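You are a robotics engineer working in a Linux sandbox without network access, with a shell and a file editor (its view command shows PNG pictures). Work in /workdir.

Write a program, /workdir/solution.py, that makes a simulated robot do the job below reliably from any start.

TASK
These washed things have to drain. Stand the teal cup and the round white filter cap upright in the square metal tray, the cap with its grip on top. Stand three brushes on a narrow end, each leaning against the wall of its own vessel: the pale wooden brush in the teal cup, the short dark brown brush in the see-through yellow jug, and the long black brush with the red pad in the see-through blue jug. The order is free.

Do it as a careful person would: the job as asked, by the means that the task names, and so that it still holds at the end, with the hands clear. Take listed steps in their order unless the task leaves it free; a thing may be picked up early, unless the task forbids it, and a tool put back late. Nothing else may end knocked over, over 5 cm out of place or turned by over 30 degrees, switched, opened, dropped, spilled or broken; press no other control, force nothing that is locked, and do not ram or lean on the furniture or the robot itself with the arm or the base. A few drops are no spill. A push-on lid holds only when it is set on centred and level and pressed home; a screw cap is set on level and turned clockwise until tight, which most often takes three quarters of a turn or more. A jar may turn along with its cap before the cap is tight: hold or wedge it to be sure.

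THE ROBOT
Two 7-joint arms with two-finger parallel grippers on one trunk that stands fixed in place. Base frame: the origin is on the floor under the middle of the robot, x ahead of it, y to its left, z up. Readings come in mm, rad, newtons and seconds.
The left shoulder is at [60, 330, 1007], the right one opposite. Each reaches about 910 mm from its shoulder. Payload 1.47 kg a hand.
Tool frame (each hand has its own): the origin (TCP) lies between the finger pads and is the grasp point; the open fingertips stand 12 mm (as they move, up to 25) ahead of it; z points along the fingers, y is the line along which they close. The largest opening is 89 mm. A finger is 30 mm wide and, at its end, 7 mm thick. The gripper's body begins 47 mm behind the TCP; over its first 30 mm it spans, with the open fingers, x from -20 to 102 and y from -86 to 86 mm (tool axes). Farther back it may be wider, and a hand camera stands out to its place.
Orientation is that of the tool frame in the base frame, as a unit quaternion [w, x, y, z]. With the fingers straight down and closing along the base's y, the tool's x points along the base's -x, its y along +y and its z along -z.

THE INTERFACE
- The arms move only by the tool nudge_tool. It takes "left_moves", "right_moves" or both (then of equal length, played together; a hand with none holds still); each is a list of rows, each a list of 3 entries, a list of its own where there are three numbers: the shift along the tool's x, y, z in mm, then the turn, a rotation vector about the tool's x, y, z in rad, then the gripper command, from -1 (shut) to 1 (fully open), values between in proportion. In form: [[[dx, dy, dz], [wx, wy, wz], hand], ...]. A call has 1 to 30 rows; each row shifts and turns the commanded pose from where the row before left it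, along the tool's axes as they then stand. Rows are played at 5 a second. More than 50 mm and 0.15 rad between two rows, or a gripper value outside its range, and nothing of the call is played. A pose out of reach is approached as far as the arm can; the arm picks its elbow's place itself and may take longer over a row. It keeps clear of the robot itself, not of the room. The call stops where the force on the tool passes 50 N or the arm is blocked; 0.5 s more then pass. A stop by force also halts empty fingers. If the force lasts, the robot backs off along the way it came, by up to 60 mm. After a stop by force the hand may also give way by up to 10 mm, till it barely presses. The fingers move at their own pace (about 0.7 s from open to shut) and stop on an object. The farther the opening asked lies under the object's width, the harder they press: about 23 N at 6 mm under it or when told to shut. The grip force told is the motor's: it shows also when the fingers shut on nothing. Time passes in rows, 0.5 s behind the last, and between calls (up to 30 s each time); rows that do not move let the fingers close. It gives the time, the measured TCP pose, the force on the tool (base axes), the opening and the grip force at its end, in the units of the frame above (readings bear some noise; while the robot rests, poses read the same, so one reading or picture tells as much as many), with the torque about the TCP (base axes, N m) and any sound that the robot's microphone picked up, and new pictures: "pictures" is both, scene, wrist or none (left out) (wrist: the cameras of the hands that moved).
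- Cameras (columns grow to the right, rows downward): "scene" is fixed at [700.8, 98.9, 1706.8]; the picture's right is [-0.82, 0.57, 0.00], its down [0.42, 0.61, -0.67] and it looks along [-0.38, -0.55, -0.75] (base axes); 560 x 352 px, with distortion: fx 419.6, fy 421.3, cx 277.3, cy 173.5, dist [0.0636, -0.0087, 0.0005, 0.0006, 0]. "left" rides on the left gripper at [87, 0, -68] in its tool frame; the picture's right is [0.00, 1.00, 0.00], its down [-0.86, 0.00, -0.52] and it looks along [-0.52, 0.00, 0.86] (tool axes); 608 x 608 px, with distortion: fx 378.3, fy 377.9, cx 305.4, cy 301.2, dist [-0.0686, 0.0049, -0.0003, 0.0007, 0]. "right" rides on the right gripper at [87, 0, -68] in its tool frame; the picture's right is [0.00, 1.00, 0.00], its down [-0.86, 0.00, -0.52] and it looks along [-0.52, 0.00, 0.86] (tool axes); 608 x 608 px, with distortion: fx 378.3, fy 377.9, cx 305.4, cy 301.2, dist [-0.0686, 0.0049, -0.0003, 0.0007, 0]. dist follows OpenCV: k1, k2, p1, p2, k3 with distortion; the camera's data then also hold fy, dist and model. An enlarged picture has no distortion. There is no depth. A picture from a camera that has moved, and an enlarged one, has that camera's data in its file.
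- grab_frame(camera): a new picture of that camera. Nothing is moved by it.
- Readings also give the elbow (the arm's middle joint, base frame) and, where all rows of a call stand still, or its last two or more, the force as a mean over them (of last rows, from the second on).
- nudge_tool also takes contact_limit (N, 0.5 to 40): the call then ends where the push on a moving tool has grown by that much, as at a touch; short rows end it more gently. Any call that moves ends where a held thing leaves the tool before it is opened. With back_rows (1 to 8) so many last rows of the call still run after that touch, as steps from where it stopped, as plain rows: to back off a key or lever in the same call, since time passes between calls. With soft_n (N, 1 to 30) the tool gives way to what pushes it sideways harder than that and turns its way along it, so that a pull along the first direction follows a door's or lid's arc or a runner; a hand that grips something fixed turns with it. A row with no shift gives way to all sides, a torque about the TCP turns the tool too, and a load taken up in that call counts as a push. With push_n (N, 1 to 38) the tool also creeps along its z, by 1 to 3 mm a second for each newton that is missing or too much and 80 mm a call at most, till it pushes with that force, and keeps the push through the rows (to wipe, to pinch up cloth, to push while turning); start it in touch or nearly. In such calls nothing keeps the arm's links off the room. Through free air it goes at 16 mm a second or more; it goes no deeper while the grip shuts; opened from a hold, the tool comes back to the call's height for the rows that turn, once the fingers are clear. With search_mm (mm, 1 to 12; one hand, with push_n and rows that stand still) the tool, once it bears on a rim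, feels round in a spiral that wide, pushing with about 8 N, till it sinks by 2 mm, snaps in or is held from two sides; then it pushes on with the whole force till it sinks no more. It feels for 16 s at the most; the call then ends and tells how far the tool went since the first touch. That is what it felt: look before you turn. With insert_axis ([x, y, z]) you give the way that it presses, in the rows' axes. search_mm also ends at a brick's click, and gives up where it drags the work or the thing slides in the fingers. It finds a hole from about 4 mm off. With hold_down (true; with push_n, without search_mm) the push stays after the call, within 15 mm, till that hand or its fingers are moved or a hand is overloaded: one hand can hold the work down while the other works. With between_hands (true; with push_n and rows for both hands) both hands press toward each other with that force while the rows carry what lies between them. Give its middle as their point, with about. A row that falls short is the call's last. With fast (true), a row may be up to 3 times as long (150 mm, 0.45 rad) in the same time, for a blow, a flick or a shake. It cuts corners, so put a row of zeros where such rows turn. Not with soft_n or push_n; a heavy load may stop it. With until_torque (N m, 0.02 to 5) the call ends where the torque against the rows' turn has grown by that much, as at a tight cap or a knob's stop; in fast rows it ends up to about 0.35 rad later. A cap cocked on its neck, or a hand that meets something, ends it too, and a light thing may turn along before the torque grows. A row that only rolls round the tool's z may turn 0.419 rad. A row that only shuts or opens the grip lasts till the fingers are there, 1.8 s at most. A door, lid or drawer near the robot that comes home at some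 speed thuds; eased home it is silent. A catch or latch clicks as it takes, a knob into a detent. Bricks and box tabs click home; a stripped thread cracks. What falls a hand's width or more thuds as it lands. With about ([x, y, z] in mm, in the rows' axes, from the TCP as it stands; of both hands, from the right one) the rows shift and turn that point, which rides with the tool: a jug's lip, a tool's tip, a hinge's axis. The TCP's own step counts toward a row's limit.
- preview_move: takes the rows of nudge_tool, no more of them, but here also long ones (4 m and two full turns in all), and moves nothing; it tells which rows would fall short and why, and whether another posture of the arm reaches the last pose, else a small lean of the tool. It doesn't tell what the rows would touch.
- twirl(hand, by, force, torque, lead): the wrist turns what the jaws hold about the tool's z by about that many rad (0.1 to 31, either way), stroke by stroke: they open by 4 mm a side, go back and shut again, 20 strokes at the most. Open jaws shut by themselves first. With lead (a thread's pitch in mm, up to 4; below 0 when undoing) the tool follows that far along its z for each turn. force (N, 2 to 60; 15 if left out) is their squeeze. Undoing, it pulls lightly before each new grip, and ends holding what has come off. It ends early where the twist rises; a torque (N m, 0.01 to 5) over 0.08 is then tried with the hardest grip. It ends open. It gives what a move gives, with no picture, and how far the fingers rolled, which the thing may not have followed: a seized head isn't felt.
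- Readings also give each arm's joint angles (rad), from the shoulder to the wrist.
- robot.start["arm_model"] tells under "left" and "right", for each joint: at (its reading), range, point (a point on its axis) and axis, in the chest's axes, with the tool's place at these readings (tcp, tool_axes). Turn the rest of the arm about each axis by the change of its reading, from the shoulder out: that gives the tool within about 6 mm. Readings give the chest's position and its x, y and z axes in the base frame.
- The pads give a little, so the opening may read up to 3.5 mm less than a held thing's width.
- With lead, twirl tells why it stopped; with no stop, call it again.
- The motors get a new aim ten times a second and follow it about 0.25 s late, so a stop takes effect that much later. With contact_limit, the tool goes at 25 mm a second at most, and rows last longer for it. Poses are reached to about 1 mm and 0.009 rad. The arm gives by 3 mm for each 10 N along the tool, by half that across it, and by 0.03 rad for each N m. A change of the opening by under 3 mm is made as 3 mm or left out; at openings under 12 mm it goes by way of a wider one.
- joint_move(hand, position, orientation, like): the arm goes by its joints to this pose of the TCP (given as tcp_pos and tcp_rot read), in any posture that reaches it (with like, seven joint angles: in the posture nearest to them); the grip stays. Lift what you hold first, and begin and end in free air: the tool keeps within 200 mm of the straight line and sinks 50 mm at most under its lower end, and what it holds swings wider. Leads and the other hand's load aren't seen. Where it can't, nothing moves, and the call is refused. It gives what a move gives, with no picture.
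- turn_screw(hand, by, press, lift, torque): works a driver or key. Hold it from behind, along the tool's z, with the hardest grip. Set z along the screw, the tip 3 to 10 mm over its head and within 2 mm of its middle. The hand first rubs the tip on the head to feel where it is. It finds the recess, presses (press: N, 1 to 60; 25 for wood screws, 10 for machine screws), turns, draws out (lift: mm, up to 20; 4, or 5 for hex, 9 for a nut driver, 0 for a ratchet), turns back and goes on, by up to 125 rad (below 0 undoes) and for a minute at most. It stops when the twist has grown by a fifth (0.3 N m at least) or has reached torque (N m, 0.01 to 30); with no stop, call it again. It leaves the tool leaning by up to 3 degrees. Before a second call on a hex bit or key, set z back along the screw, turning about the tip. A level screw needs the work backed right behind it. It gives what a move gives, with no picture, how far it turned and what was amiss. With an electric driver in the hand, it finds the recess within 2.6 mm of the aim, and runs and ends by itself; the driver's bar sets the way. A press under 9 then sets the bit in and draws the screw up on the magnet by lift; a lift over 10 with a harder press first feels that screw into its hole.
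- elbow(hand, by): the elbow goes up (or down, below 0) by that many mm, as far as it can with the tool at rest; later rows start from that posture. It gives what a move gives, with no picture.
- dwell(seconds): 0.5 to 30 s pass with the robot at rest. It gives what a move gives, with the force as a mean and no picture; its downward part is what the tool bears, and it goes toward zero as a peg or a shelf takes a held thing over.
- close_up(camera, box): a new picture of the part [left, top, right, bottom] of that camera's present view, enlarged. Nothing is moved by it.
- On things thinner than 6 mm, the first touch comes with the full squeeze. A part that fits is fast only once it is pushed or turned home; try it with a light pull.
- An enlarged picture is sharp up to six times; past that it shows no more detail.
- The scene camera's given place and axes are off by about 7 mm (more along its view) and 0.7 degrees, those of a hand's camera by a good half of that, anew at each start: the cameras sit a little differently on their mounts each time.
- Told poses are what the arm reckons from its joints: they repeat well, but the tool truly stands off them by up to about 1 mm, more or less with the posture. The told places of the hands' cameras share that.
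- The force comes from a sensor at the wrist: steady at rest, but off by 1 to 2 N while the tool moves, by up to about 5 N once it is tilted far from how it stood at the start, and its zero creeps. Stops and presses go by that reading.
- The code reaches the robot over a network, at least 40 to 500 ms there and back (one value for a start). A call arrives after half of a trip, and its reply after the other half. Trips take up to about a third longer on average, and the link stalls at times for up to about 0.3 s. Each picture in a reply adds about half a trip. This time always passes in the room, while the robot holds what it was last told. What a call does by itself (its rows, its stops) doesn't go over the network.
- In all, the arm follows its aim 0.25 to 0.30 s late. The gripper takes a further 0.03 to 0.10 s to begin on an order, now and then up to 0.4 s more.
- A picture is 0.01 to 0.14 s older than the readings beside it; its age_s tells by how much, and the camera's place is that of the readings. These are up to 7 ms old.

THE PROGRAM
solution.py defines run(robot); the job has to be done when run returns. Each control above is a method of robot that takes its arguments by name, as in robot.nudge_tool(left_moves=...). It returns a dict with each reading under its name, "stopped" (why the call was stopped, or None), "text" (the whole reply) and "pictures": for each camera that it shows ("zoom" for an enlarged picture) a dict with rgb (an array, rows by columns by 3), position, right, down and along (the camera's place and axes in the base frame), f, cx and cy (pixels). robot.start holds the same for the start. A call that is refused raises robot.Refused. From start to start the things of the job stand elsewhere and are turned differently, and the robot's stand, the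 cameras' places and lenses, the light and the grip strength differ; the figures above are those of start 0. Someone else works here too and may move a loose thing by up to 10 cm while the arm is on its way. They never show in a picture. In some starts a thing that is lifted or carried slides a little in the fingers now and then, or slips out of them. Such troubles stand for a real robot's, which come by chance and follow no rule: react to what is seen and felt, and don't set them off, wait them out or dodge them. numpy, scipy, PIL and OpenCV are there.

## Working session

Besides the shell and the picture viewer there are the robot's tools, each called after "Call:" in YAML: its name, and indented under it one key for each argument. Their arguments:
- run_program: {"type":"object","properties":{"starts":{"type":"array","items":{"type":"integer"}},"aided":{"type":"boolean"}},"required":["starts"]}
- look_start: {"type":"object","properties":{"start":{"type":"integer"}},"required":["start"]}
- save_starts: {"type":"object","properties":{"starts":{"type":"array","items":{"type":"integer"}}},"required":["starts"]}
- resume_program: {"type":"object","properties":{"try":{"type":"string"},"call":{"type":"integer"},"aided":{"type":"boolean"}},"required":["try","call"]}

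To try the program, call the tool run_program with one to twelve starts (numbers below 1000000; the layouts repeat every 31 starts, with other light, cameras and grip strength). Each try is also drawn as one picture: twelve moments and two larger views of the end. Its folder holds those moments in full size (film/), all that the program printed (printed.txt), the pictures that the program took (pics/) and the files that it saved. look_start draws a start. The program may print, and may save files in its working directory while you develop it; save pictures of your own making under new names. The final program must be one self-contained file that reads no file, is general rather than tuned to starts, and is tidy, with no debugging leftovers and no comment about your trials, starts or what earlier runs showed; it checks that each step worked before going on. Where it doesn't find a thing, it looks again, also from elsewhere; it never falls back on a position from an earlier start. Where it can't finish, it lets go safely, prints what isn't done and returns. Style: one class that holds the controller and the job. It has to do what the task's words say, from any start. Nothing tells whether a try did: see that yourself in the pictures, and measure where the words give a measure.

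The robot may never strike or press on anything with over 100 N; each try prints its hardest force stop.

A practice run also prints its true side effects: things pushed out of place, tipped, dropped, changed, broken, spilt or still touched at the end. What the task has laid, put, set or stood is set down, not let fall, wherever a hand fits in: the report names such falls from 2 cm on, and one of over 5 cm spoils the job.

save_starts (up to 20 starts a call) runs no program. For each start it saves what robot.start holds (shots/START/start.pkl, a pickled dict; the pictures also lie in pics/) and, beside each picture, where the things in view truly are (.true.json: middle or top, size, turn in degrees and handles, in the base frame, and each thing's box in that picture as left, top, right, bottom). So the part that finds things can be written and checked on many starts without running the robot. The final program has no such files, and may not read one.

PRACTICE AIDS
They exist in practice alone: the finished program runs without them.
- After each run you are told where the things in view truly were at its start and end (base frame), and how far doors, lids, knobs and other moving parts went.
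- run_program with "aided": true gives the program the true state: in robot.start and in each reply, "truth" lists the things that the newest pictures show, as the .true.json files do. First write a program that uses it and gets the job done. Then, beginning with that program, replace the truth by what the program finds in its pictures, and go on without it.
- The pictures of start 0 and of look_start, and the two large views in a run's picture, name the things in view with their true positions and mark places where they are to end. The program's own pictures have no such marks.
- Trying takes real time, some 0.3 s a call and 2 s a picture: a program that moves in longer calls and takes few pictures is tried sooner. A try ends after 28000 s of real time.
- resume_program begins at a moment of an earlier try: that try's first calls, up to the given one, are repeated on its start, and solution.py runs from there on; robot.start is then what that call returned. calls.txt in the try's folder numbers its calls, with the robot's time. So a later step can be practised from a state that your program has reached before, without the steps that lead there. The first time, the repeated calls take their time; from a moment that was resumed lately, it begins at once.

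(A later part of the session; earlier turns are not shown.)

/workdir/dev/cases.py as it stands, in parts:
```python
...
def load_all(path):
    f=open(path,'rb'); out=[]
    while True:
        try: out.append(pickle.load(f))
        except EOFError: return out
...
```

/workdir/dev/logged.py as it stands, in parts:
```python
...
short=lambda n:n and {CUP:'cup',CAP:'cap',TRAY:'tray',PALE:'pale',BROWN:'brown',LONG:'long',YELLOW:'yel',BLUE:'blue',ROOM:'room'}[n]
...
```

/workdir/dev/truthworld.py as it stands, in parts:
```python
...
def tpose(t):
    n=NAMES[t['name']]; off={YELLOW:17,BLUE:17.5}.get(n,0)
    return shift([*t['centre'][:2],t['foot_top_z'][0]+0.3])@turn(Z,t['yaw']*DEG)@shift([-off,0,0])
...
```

```bash
cd /workdir/dev && grep -h -B1 APPLIED ../runs/0{13,14,15,17,18,19,20,22}*/log.txt | grep -v '^--' | paste - - | sed -E 's/#[0-9]+ +//g; s/ +/ /g; s/e\([-0-9,]*\)( tilt [0-9/]*)?\s*load [a-z]* / /' | cut -c1-130; cat > vstat.py <<'E'
from cases import *
from collections import defaultdict
S=defaultdict(list)
for f in sorted(glob.glob('/workdir/runs/0[12]*/cases.pkl')):
    if f.split('/')[3][:3]<'015': continue
    prev={}
    for c in load_all(f):
        n=c['name']
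        if n in(YELLOW,BLUE,CUP,TRAY) and c['load'] and c['load']['name']!=n and n in c['truth']:
            G=tpose(c['truth'][n]); k=2 if c['n']-prev.get(n,-99)==4 else 1; prev[n]=c['n']
            e=lambda T:np.linalg.norm((T-G)[:2,3])
            if k==1: S[short(n),0].append(e(c['at'][n]))
            S[short(n),k].append(e(c['result'][1]))
for k in sorted(S): print(k,len(S[k]),np.percentile(S[k],[50,90,100]))
E
python vstat.py
```

```text
see long rs m0.36 mv6.5  prior m0.24 e(-2,-1,8) tilt 103/102 APPLIED e(-1,-1,2) tilt 102/102
see pale ls m0.56 rival0.57@6 mv1.2  prior m0.42 e(-1,-0,-2) tilt 77/77 APPLIED e(-1,-1,-2) tilt 77/77
see long ls m0.62 rival0.38@16 mv3.5  prior m0.40 e(-1,1,-4) tilt 103/103 APPLIED e(0,2,-4) tilt 104/103
see brown ls m0.34 rival0.32@8 mv3.4  prior m0.24 e(-1,-0,-1) APPLIED e(0,-0,1)
see brown ls m0.51 rival0.53@9 mv3.0  prior m0.35 e(-1,-1,-1) tilt 77/77 APPLIED e(-1,1,-1) tilt 78/77
see pale rs m0.61 mv8.0  prior m0.27 e(-4,-1,1) tilt 77/83 APPLIED e(1,0,0) tilt 80/83
see long ls m0.51 mv6.4  prior m0.36 e(0,-0,4) tilt 103/102 APPLIED e(1,-0,-2) tilt 102/102
see brown ls m0.53 mv5.4  prior m0.35 e(0,-0,2) tilt 0/3 APPLIED e(0,-0,-3) tilt 1/3
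see brown ls m0.64 mv2.9  prior m0.51 e(-0,-0,0) tilt 77/77 APPLIED e(1,1,-0) tilt 77/77
see cup rs m0.68 mv6.2  prior m0.47 e(-1,-1,4) tilt 0/3 APPLIED e(-0,-1,6) tilt 3/3
see pale rs m0.49 mv1.7  prior m0.36 e(-1,1,3) tilt 77/77 APPLIED e(-2,1,2) tilt 78/77
see brown ls m0.47 mv7.7  prior m0.26 e(-2,-2,-1) tilt 77/79 APPLIED e(1,0,0) tilt 82/79
see brown ls m0.64 rival0.63@10 mv3.6  prior m0.47 e(-0,0,1) tilt 75/75 APPLIED e(2,1,0) tilt 76/75
see brown ls m0.60 mv2.3  prior m0.49 e(-1,-1,1) tilt 75/75 APPLIED e(0,0,1) tilt 76/75
see cup rs m0.71 mv3.0  prior m0.50 e(1,1,0) APPLIED e(0,1,3)
see brown ls m0.54 mv3.4  prior m0.44 e(-0,-0,1) tilt 75/75 APPLIED e(2,1,2) tilt 76/75
see brown ls m0.63 mv3.3  prior m0.52 e(-1,-0,1) tilt 75/75 APPLIED e(1,-2,-1) tilt 76/75
see cup ls m0.68 mv2.3  prior m0.54 e(-0,-2,-1) APPLIED e(0,-2,1)
see long ls m0.56 rival0.22@29 mv2.2  prior m0.45 e(2,0,-3) tilt 103/103 APPLIED e(1,1,-3) tilt 103/103
see cup rs m0.69 mv1.9  prior m0.59 e(0,-1,0) APPLIED e(0,-1,2)
see brown ls m0.55 rival0.54@8 mv2.2  prior m0.44 e(-0,0,2) tilt 75/75 APPLIED e(1,2,2) tilt 75/75
see pale rs m0.58 mv1.3  prior m0.42 e(-1,-1,1) tilt 77/77 APPLIED e(-1,-0,0) tilt 77/77
see brown ls m0.55 rival0.53@7 mv3.6  prior m0.41 e(-0,0,1) tilt 75/75 APPLIED e(2,1,-0) tilt 76/75
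see long ls m0.64 mv2.6  prior m0.51 e(-0,1,-3) tilt 102/102 APPLIED e(0,1,-2) tilt 101/102
see cup rs m0.76 mv3.2  prior m0.64 e(-1,1,2) APPLIED e(-1,2,4)
see brown ls m0.31 mv3.2  prior m0.21 e(-3,-1,-1) tilt 75/75 APPLIED e(-1,-1,-1) tilt 77/75
see brown ls m0.55 mv6.5  prior m0.31 e(0,2,8) tilt 75/75 APPLIED e(1,0,2) tilt 76/75
see cup rs m0.79 mv3.7  prior m0.64 e(-1,1,1) APPLIED e(-1,2,4)
see brown ls m0.55 mv2.0  prior m0.43 e(-1,1,1) tilt 75/75 APPLIED e(-0,1,1) tilt 75/75
see cup rs m0.77 mv1.9  prior m0.67 e(-1,0,1) APPLIED e(-2,-0,2)
see long rs m0.43 mv2.8  prior m0.32 e(-2,-1,1) tilt 77/77 APPLIED e(-2,0,1) tilt 78/77
see pale rs m0.51 mv2.0  prior m0.26 e(0,-2,-0) tilt 77/77 APPLIED e(-0,-1,-1) tilt 77/77
see long rs m0.54 mv2.3  prior m0.44 e(0,0,0) tilt 104/104 APPLIED e(-1,-1,0) tilt 104/104
see brown ls m0.36 mv10.1  prior m0.16 e(-5,0,1) tilt 75/79 APPLIED e(-0,-1,2) tilt 81/79
see long ls m0.37 mv5.0  prior m0.13 e(-3,-0,1) tilt 102/103 APPLIED e(1,-2,-0) tilt 102/103
see cup rs m0.75 mv2.7  prior m0.64 e(-1,1,0) APPLIED e(-2,0,2)
see long ls m0.62 mv2.2  prior m0.47 e(0,0,-0) tilt 107/107 APPLIED e(1,-0,-0) tilt 107/107
see cup ls m0.66 mv2.2  prior m0.54 e(0,-0,0) APPLIED e(0,-0,2)
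see cup rs m0.72 mv4.1  prior m0.37 e(-2,1,6) APPLIED e(-1,2,3)
see long ls m0.49 mv8.3  prior m0.34 e(-4,-2,11) tilt 107/106 APPLIED e(-1,-1,3) tilt 106/106
see cup rs m0.64 mv2.7  prior m0.40 e(1,-1,0) APPLIED e(-0,-1,2)
see cup rs m0.33 mv41.8  prior m0.16 e(0,4,-30) tilt 0/4 APPLIED e(-2,9,-11) tilt 18/4
see cup rs m0.52 mv33.2  prior m0.31 e(-1,5,-13) tilt 0/14 APPLIED e(-1,-1,2) tilt 14/14
see cap rs m0.48 mv4.8  prior m0.32 e(-1,-2,8) APPLIED e(0,-2,4)
see brown ls m0.43 rival0.43@7 mv2.6  prior m0.31 e(-1,-0,5) tilt 75/76 APPLIED e(-2,-0,3) tilt 75/76
see long rs m0.48 mv4.3  prior m0.33 e(-1,-2,-0) tilt 103/104 APPLIED e(0,-1,-2) tilt 104/104
see pale rs m0.59 mv5.9  prior m0.27 e(-5,-1,-1) tilt 90/94 APPLIED e(-1,-1,-1) tilt 92/94
see cup rs m0.73 mv1.6  prior m0.62 e(-1,-1,2) APPLIED e(-0,-1,3)
see long ls m0.43 mv7.6  prior m0.26 e(-2,1,1) tilt 103/104 APPLIED e(3,-1,-3) tilt 103/104
see pale ls m0.53 mv2.3  prior m0.36 e(-0,-2,-0) tilt 76/76 APPLIED e(0,-0,1) tilt 76/76
see pale rs m0.64 mv2.0  prior m0.53 e(-0,-0,2) tilt 76/76 APPLIED e(1,-0,3) tilt 76/76
see brown ls m0.55 mv2.7  prior m0.41 e(-1,0,2) tilt 90/88 APPLIED e(1,1,0) tilt 90/88
see cup rs m0.78 mv1.5  prior m0.64 e(1,0,-0) APPLIED e(1,-1,-1)
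see pale rs m0.66 mv4.5  prior m0.43 e(-1,0,4) tilt 90/90 APPLIED e(-0,-0,0) tilt 89/90
see long ls m0.67 mv17.5  prior m0.31 e(-7,-1,-2) tilt 103/108 APPLIED e(-0,1,-0) tilt 108/108
see cup rs m0.73 mv2.7  prior m0.61 e(-1,-1,2) APPLIED e(-0,-2,4)
see pale rs m0.68 mv5.7  prior m0.42 e(-3,-2,1) tilt 76/74 APPLIED e(0,-0,3) tilt 74/74
see brown ls m0.47 mv6.5  prior m0.20 e(-4,-1,1) tilt 90/89 APPLIED e(-0,-0,1) tilt 90/89
see brown rs m0.65 rival0.61@69 mv5.2  prior m0.45 e(-1,2,3) tilt 75/77 APPLIED e(0,-0,-0) tilt 76/77
see cup rs m0.70 mv3.5  prior m0.58 e(0,2,0) APPLIED e(-0,1,4)
see long ls m0.57 mv6.2  prior m0.40 e(-1,0,6) tilt 103/102 APPLIED e(-1,1,1) tilt 102/102
see brown ls m0.51 rival0.51@27 mv2.2  prior m0.41 e(-1,1,0) tilt 75/75 APPLIED e(-0,-0,1) tilt 76/75
see long rs m0.49 mv9.1  prior m0.22 e(-2,2,-1) tilt 77/80 APPLIED e(-0,1,-1) tilt 80/80
see brown ls m0.31 mv15.7  prior m0.13 e(-1,-2,-2) tilt 75/75 APPLIED e(-0,-1,-15) tilt 79/75
('blue', 0) 47 [1.9 2.9 4.3]
('blue', 1) 47 [1.9 3.8 4.8]
('blue', 2) 44 [2.2 3.7 4.6]
('cup', 0) 43 [ 1.   1.7 31.5]
('cup', 1) 43 [1.1 2.6 5.5]
('cup', 2) 42 [1.3 3.1 5. ]
('tray', 0) 82 [1.4 2.6 3.4]
('tray', 1) 82 [1.5 2.6 3.8]
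('tray', 2) 83 [1.5 2.6 3.8]
('yel', 0) 41 [2.8 3.6 5.1]
('yel', 1) 41 [2.4 4.4 5.1]
('yel', 2) 41 [2.8 4.3 5. ]
```

```bash
cd /workdir/dev && sed -i 's/e=lambda T:np.linalg.norm((T-G)\[:2,3\])/e=lambda T:(inverse(G)@T)[:2,3]/; s/print(k,len(S\[k\]),np.percentile(S\[k\],\[50,90,100\]))/m=np.median(S[k],0); print(k,len(S[k]),m,np.percentile(np.linalg.norm(S[k]-m,axis=1),[50,90,100]))/' vstat.py && python vstat.py; python cases.py 022_start1016:133:yel 022_start1016:137:yel 022_start1028:136:yel 022_start1028:140:yel
```

```text
('blue', 0) 47 [-1.3  0.6] [1.4 2.5 3.9]
('blue', 1) 47 [-1.6  0.1] [1.7 3.  3.3]
('blue', 2) 44 [-1.7  0.2] [1.4 2.6 4.4]
('cup', 0) 43 [ 0.2 -0.1] [ 1.   1.8 31.7]
('cup', 1) 43 [ 0.4 -0.4] [1.  2.8 5.9]
('cup', 2) 42 [-0.  -0.5] [1.1 2.7 5. ]
('tray', 0) 82 [ 0.3 -0.4] [1.3 2.2 3.6]
('tray', 1) 82 [ 0.1 -0.3] [1.6 2.5 3.6]
('tray', 2) 83 [ 0.1 -0.3] [1.4 2.5 3.6]
('yel', 0) 41 [-2.3 -0.2] [1.9 2.7 3.7]
('yel', 1) 41 [-2.1  0. ] [1.6 2.7 3.1]
('yel', 2) 41 [-2.   0.2] [1.9 2.9 3.9]
```

View /workdir/viz/a.png

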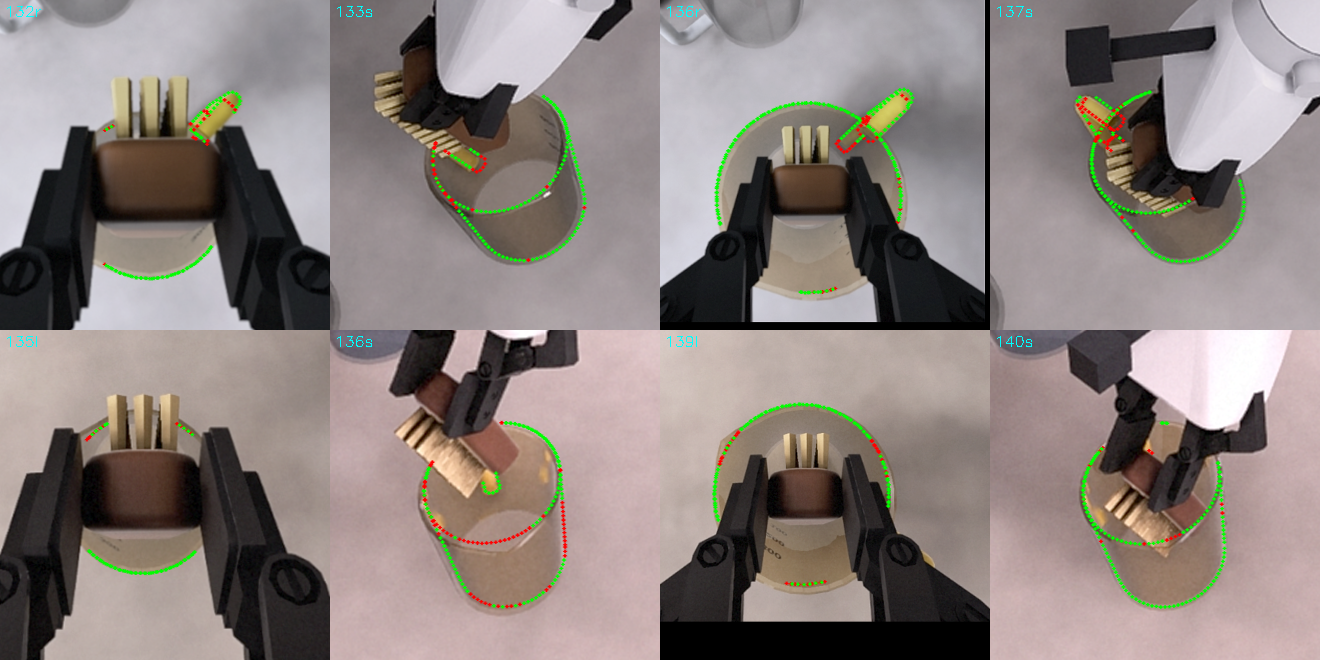

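```bash
cd /workdir && ls && wc -l src/*.py && cat src/60_job.py
```

```text
dev
pics
runs
shots
solution.py
src
src_v1
src_v2
start0
viz
  281 src/10_shapes.py
  181 src/20_pictures.py
  278 src/30_arm.py
  200 src/40_see.py
  254 src/50_plan.py
  199 src/55_find.py
  205 src/60_job.py
 1598 total

    # ------------------------------------------------------------ handling

    def park_both(self):
        for hand in HANDS:
            self.park(hand)

    def glance(self, hand, name):
        """Views of a thing by a hand as it stands and by the scene camera."""
        return [self.snap(hand), *self.zoom(self.middle(name), 170)]

    def still_held(self):
        """Whether the load is still in the fingers. If not, it is looked for below them."""
        load, place = self.load, self.middle(self.load.name)
        if self.state["stopped"]:
            self.play(load.hand, [], still=5)
        if self.width(load.hand) > 0.45 * load.width:
            return True
        self.load = None
        del self.at[load.name]
        self.line(load.hand, shift(60 * Z) @ self.tool(load.hand), contact_limit=8)
        self.recover(load.name, place * [1, 1, 0] + (self.table + 20) * Z)
        return False

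    def take(self, name, taking):
        """Grip a thing and lift it, looking before and after the way down. Returns whether it is held.

        These looks may mislead; once they have raised a false alarm, only a plain one counts.
        """
        hand, planned, wary = taking.hand, self.at[name], not self.misses(name)
        self.tries.append(Record(name=name, pose=planned, tool=taking.tools[1]))
        self.grip[hand], sure = taking.opening, SEEN if wary else PLAIN
        if self.travel(hand, taking.tools[0], taking.postures[0]):
            return False
        match, T = self.relocated(self.glance(hand, name), name)
        moved = self.differ(name, T, planned) > 10
        if match >= sure:
            self.note(name, T)
        if (moved or match < GLIMPSED) and (wary or match >= sure):
            self.inspect(name, *self.contents(name))
            return False
        before, tool, lifted = self.at[name] @ inverse(planned) @ taking.tools
        self.line(hand, before, still=0)
        touched = self.line(hand, tool, step=10, still=2, contact_limit=5)
        match, T = self.relocated(self.glance(hand, name), name)
        if match >= sure and self.differ(name, T, self.at[name]) > 14:
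            self.note(name, T)
        elif not touched:
            self.set_grip(hand, 0)
            if abs(self.width(hand) - taking.width) < min(0.65 * taking.width, 7):
                riders = {inner: inverse(self.at[name]) @ self.at[inner] for inner in self.contents(name)}
                self.load = Record(name=name, hand=hand, width=self.width(hand), riders=riders,
                                   pose=inverse(self.tool(hand)) @ self.at[name])
                self.line(hand, lifted, step=15)
                return self.still_held()
            self.set_grip(hand, taking.opening)
        self.line(hand, before, step=12)
        self.inspect(name, *self.contents(name))
        return False

    def replan(self, seats, vessel):
        """The best placing for the load as it is held now; seats right below it are preferred."""
        load = self.load
        hold = Record(hand=load.hand, tool=inverse(load.pose), width=load.width, cost=0,
                      postures=[self.joints(load.hand)])
        for seat in seats:
            distance, angle = apart(seat.way[0], self.at[load.name])
            seat.cost += min(distance / 25 + 5 * angle, 1.5)
        return self.placing(load.name, [hold], seats, vessel)

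    def look_at_seat(self, move):
        """Locate the load and its vessel, and adapt the move's way. Returns how far its end has shifted."""
        load, end = self.load, move.tools[2]
        views = self.glance(load.hand, load.name)
        self.locate_load(views)
        if move.vessel:
            was = self.at[move.vessel]
            self.locate(views, move.vessel)
            move.seat.way = self.at[move.vessel] @ inverse(was) @ move.seat.way
        tools = move.seat.way @ inverse(load.pose)
        move.tools = np.array([*tools, shift((move.tools[3] - end)[:3, 3]) @ tools[2]])
        distance, angle = apart(end, tools[2])
        return distance + 60 * angle

    def put(self, move):
        """Carry the load to its seat and set it down there, looking before and on the way down."""
        hand, name, vessel = self.load.hand, self.load.name, move.vessel
        for _ in range(6):
            stop = self.travel(hand, move.tools[0], move.postures[0])
            if not self.still_held():
                return
            if self.look_at_seat(move) < 8 and not stop:
                above = move.tools[0]
                self.line(hand, above, still=0)
                stop = self.line(hand, move.tools[1], step=10, still=2, contact_limit=5)
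                if not self.still_held():
                    return
                if self.look_at_seat(move) < 12 and not stop:
                    self.line(hand, shift((HOVER - 2) * Z) @ move.tools[2], step=3)
                    self.line(hand, shift(-10 * Z) @ move.tools[2], step=1, contact_limit=3)
                    self.release((move.tools[3] - move.tools[2])[:3, 3])
                    self.inspect(*filter(None, (move.vessel, name)))
                    return
                self.line(hand, above, step=12)
                if not self.still_held():
                    return
            move = vessel and self.replan(self.seats(name), vessel) or self.replan(self.counter_seats(name), None)
            if move is None:
                break
            vessel = move.vessel
        self.let_go()

    def release(self, away):
        """Open the fingers as far as there is room, and draw them back by the shift away."""
        load, hand = self.load, self.load.hand
        leaving = np.array([shift(share * away) @ self.tool(hand) for share in (0, 0.15, 0.35, 0.6, 1)])
        tree = self.obstacles(hand)
        spare = next((s for s in (22, 14, 9) if self.hand_room(tree, leaving, load.width + s).min() > 0.8), 5)
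        self.load = None
        for more in (0, 4, 8):
            self.set_grip(hand, min(max(load.width, self.width(hand)) + (more or spare), OPEN))
            if self.width(hand) > load.width + min(spare - 2.5, 6):
                break
        self.line(hand, leaving[-1], step=10)

    def let_go(self):
        """Set the load down on whatever is below it."""
        hand, name = self.load.hand, self.load.name
        drop = carry(self.at[name], MODELS[name].corners)[:, 2].min() - self.table
        self.line(hand, shift(-max(drop + 8, 2) * Z) @ self.tool(hand), step=2.5, contact_limit=3)
        self.release(-60 * self.tool(hand)[:3, 2])
        self.inspect(name)

    # ------------------------------------------------------------- the job

    def is_done(self, name):
        """Whether a thing stands on its vessel's floor: upright, or on its end against the wall."""
        if not self.is_in(name):
            return False
        vessel, T = MODELS[VESSEL[name]], inverse(self.at[VESSEL[name]]) @ self.at[name]
        points = carry(T, MODELS[name].points)
        if abs(points[:, 2].min() - vessel.floor) > 8:
            return False
        if name not in LEANS:
            return T[2, 2] > np.cos(8 * DEG) and not (name == CAP and self.is_in(CAP, CUP))
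        on_bristles = name == PALE and T[2, 2] > np.sin(20 * DEG)  # there it rests without the wall
        if on_bristles or not np.cos(42 * DEG) < abs(T[2, 0]) < np.cos(4 * DEG):
            return False
        upper = points[(points[:, 2] > vessel.rim / 2) & (points[:, 2] < vessel.rim)]
        return beyond(vessel.walls, upper).max() > -7

    def next_move(self, names):
        """The first of the things that can go straight to its vessel, else one that can after a detour."""
        for planner, name in product((self.plan, self.detour), names):
            move = planner(name)
            if move:
                return name, move
        return None, None

    def check_all(self):
        """Look closely at everything once more, and search for what is missing."""
        for vessel in (TRAY, YELLOW, BLUE):
            if vessel in self.at:
                self.inspect(vessel, *self.contents(vessel))
        for name in MODELS:
            if name not in self.at:
                self.recover(name, self.spots()[1])
            elif name in VESSEL and not self.is_in(name):
                self.inspect(name)

    def work(self):
        self.survey()
        checked = False
        while True:
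            tries = Counter(t.name for t in self.tries)
            todo = [name for name, vessel in VESSEL.items() if name in self.at and vessel in self.at
                    and tries[name] < 7 and not self.is_done(name) and (vessel != CUP or self.is_done(CUP))]
            name, move = self.next_move(todo)
            if move:
                if self.take(name, move.hold):
                    self.put(move)
                self.review()
            elif checked:
                return
            else:
                self.check_all()
            checked = not move

    def finish(self):
        """Leave the hands empty and clear, and say what isn't done."""
        if self.load:
            self.let_go()
        self.park_both()
        for name, vessel in VESSEL.items():
            if not self.is_done(name):
                print(f"Not done: the {name} does not stand in the {vessel}.")


def run(robot):
    drainer = Drainer(robot)
    try:
        drainer.work()
    except Exception as error:  # whatever stops the work, the hands still have to let go
        print(f"The work was broken off: {error!r}")
    drainer.finish()
```

```bash
cd /workdir && cat src/55_find.py
```

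```text
    # ------------------------------------------------------------- finding

    def middle(self, name):
        return carry(self.at[name], MODELS[name].middle)

    def contents(self, vessel):
        """The things that stand in a vessel, and those that stand in them."""
        inside = [name for name in VESSEL if VESSEL[name] == vessel and name not in self.carried() and self.is_in(name)]
        return inside + [inner for name in inside for inner in self.contents(name)]

    def spots(self):
        return carry(self.at[ROOM], WORK_MIDDLE + np.array([[-40, y, 30] for y in (-250, 0, 250)]))

    def overview(self):
        return [view for spot in self.spots() for view in self.zoom(spot, 190)]

    def hands_near(self, target):
        """The nearer hand, and the other one too if it isn't far."""
        far = {hand: np.linalg.norm((target - arm.shoulder)[:2]) for hand, arm in self.arms.items()}
        return [hand for hand in sorted(far, key=far.get) if far[hand] <= max(850, min(far.values()))]

    def look_from(self, hand, target, distance, swing, dip):
        """Take a hand's camera to where it sees target. Returns its views, one or none."""
        self.grip[hand] = OPEN
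        for tool, posture in self.viewpoints(hand, target, distance, swing, dip)[:3]:
            if self.travel(hand, tool, posture) is None:
                return [self.snap(hand)]
        return []

    def look_at(self, target, *standpoints):
        """Views of target by the scene camera, and by the nearer hand at each distance, swing and dip."""
        self.park_both()
        hand, views = self.hands_near(target)[0], self.zoom(target, 190)
        for standpoint in standpoints:
            views += self.look_from(hand, target, *standpoint)
        self.park(hand)
        return views

    def look_around(self, angles):
        """The hands' views of the whole counter, with a swing and a dip for each of its spots."""
        views = []
        for hand in HANDS:
            for spot, (swing, dip) in zip(self.spots(), angles):
                if hand in self.hands_near(spot):
                    views += self.look_from(hand, spot, 420, swing, dip)
            self.park(hand)
        return views

    def calibrate(self, views, reaches):
        self.at = self.fit(views, {name: self.standing(name, T) for name, T in self.at.items()}, reaches, True)

    def find_counter(self):
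        """Find the row of bottles by the scene camera; if that is unsure, the hands look out from their rests."""
        views = [self.scene, self.snap("scene")]
        for bearings in ((), (-30, 30)):
            for hand in HANDS:
                for bearing in bearings:
                    ahead = carry(turn(Z, bearing * DEG), 800 * X) + (self.table + 60) * Z
                    views += self.look_from(hand, self.arms[hand].shoulder * [1, 1, 0] + ahead, 560, 0, 35)
                self.park(hand)
            match, T = self.sweep(views, ROOM, shift(self.table * Z), shift(750 * X), (450, 950), 22, swing=1.4)
            if match >= SEEN:
                break
        self.at[ROOM] = T

    def survey(self):
        """Find the things, the counter's height and the cameras' errors; look again while something is missing."""
        first = [self.view(self.state["pictures"][hand], hand) for hand in HANDS]
        self.park_both()
        self.find_counter()
        far, near = self.overview(), []
        for angles in (((25, 55), (0, 85), (-25, 65)), ((-25, 75), (25, 55), (25, 85)), ((0, 65), (-50, 65), (0, 45))):
            near += self.look_around(angles)
            level, area, views = shift(self.table * Z), self.at[ROOM] @ shift(WORK_MIDDLE), near + far
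            missing = [name for name in MODELS if name not in self.at]
            self.at.update({name: self.sweep(near or far, name, level, area, WORK_HALF, 10, count=3)[1]
                            for name in missing if name != CAP})
            self.calibrate(near + first, (12, 8, 5, 3))
            self.calibrate(views + first, (25, 18, 12, 8, 5, 3, 2, 2))
            self.at[ROOM] = self.sweep(views, ROOM, self.at[ROOM], shift(self.middle(ROOM)), (90, 90), 12, swing=0.3)[1]
            doubtful = [name for name in missing if name == CAP or self.match(views, name, self.at[name]) < SEEN]
            self.at = {name: T for name, T in self.at.items() if name not in doubtful}
            for name in doubtful:
                match, T = self.sweep(views, name, shift(self.table * Z), area, WORK_HALF, 5, count=6)
                if match < SEEN and len(near) > 6:
                    match, T = self.fallen(views, name, area, WORK_HALF)
                if match >= SEEN:
                    self.at[name] = T
            if len(self.at) == len(MODELS):
                break
        for hand in HANDS:
            spot = min(self.spots(), key=lambda spot: np.linalg.norm(spot - self.arms[hand].shoulder))
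            if hand in self.hands_near(spot):
                views += self.look_from(hand, spot, 330, 75, 85) + self.look_from(hand, spot, 330, -75, 85)
                self.park(hand)
        for _ in range(2):
            self.calibrate(views + first, (8, 5, 3, 2, 2))

    def best_of(self, views, name, guess, rival):
        """The match and pose of a thing fitted where it was, unless the rival pair fits clearly better."""
        stay = self.fit(views, {name: guess(name, self.at[name])}, (8, 5, 3, 2))[name]
        match = self.match(views, name, stay)
        return rival if rival[0] > max(match + 0.1, SEEN) else (match, stay)

    def leaning(self, views, name, vessel):
        """The match and pose of a brush that stands or leans anyhow in a vessel."""
        there = self.at[vessel]
        poses = [there @ turn(Z, spin * DEG) @ turn(Y, (lean - 90) * DEG) @ turn(X, roll * DEG)
                 for spin, lean, roll in product(range(0, 360, 18), (2, 11, 19, 27, 37, 50, 70, 90), range(0, 360, 90))]
        poses = np.array([shift(MODELS[vessel].floor * Z) @ self.laid(name, T, there[:3, 3]) for T in poses])
        shifts = np.array(list(product(range(-36, 37, 9), range(-36, 37, 9), [0])))
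        return self.search(views, name, poses, shifts, 6, self.loose, count=6)

    def relocated(self, views, name):
        """The match and pose of a thing that may have been pushed aside, or have settled in its vessel."""
        if name in LEANS and self.is_in(name):
            rival = self.leaning(views, name, VESSEL[name])
        else:
            rival = self.sweep(views, name, self.at[name], shift(self.middle(name)), (115, 115), 6, swing=0.7)
        return self.best_of(views, name, self.resting, rival)

    def note(self, name, T):
        """Take T as a thing's pose. If it has been moved, so has what stands in it."""
        turns = [T @ turn(Z, 2 * np.pi * k / MODELS[name].symmetry) for k in range(MODELS[name].symmetry)]
        T = min(turns, key=lambda turned: apart(turned, self.at[name])[1])
        if self.differ(name, T, self.at[name]) > 8:
            self.at.update({inner: T @ inverse(self.at[name]) @ self.at[inner] for inner in self.contents(name)})
        self.at[name] = T

    def locate(self, views, name):
        """Update a thing's pose from the views. Returns whether it was seen."""
        match, T = self.relocated(views, name)
        seen = match >= SEEN or match >= GLIMPSED and self.differ(name, T, self.at[name]) < 6
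        if seen:
            self.note(name, T)
        return seen

    def locate_load(self, views):
        """Update how the held thing sits in the fingers, in which it may slide and swing."""
        load, tool = self.load, self.tool(self.load.hand)

        def held(_, T):
            return T, tool, np.array([3, 0.3, 3, 0.01, 0.04, 0.01])

        poses = np.array([tool @ turn(Y, angle) @ load.pose for angle in np.linspace(-0.8, 0.8, 21)])
        shifts = np.array(list(product(range(-24, 25, 6), [0], range(-18, 31, 6)))) @ tool[:3, :3].T
        match, T = self.best_of(views, load.name, held, self.search(views, load.name, poses, shifts, 4, held))
        if match >= max(SEEN, self.match(views, load.name, self.at[load.name]) + 0.1):
            self.at[load.name], load.pose = T, inverse(tool) @ T

    def propped(self, views, name, place):
        """The match and pose of a thing that is propped up or perched anyhow near place."""
        angles = product(range(0, 360, 18), range(0, 180, 18), range(0, 360 // MODELS[name].symmetry, 30))
        poses = np.array([self.laid(name, turn(Z, spin * DEG) @ turn(X, tilt * DEG) @ turn(Z, roll * DEG), place)
                          for spin, tilt, roll in angles])
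        shifts = np.array(list(product(range(-48, 49, 12), range(-48, 49, 12), range(0, 46, 15))))
        return self.search(views, name, poses, shifts, 8, self.loose, count=8)

    def fallen(self, views, name, area, extent):
        """The match and pose of a thing that may lie on any face in the area, or stand in its vessel."""
        found = [self.sweep(views, name, self.laid(name, turn(face, DEG), area[:3, 3]), area, extent, 6)
                 for face in (0 * X, *FACES.get(name, ()))]
        if name in LEANS and VESSEL[name] in self.at:
            found.append(self.leaning(views, name, VESSEL[name]))
        match, T = max(found, key=itemgetter(0))
        rival = self.propped(views, name, carry(T, MODELS[name].middle))
        return rival if rival[0] > match + 0.1 else (match, T)

    def recover(self, name, place):
        """Search for a thing that may have fallen: first round place, then all over the counter."""
        views = self.look_at(place, (360, 0, 85), (380, 50, 60), (380, -50, 60))
        stay = self.relocated(views, name)[0] if name in self.at else 0
        match, T = self.fallen(views, name, shift(place), (200, 200))
        if match < SEEN and stay < GLIMPSED:
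            views = self.overview() + self.look_around(((0, 75), (0, 75), (0, 75)))
            match, T = self.fallen(views, name, self.at[ROOM] @ shift(WORK_MIDDLE), WORK_HALF)
        if match >= max(SEEN, stay + 0.1):
            self.at[name] = T
        elif stay < GLIMPSED:
            self.at.pop(name, None)

    def inspect(self, first, *others):
        """Look at things that stand together from near by, and search for those that aren't where they were."""
        views = self.look_at(self.middle(first), (300, -25, 85), (320, 40, 60))
        for name in (first, *others):
            place = self.middle(name)
            if self.at[name][2, 2] < LEVEL and not (name in LEANS and self.is_in(name)):
                del self.at[name]  # it may have rolled on
            if name not in self.at or not self.locate(views, name):
                self.recover(name, place)

    def review(self):
        """From afar, check that nothing has been moved, and look closely at what has."""
        self.park_both()
        views = self.overview()
        for name in [name for name in self.at if name != ROOM and not self.is_in(name)]:
            match, T = self.relocated(views, name)
            if match >= SEEN and self.differ(name, T, self.at[name]) > 15:
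                self.inspect(name, *self.contents(name))
```

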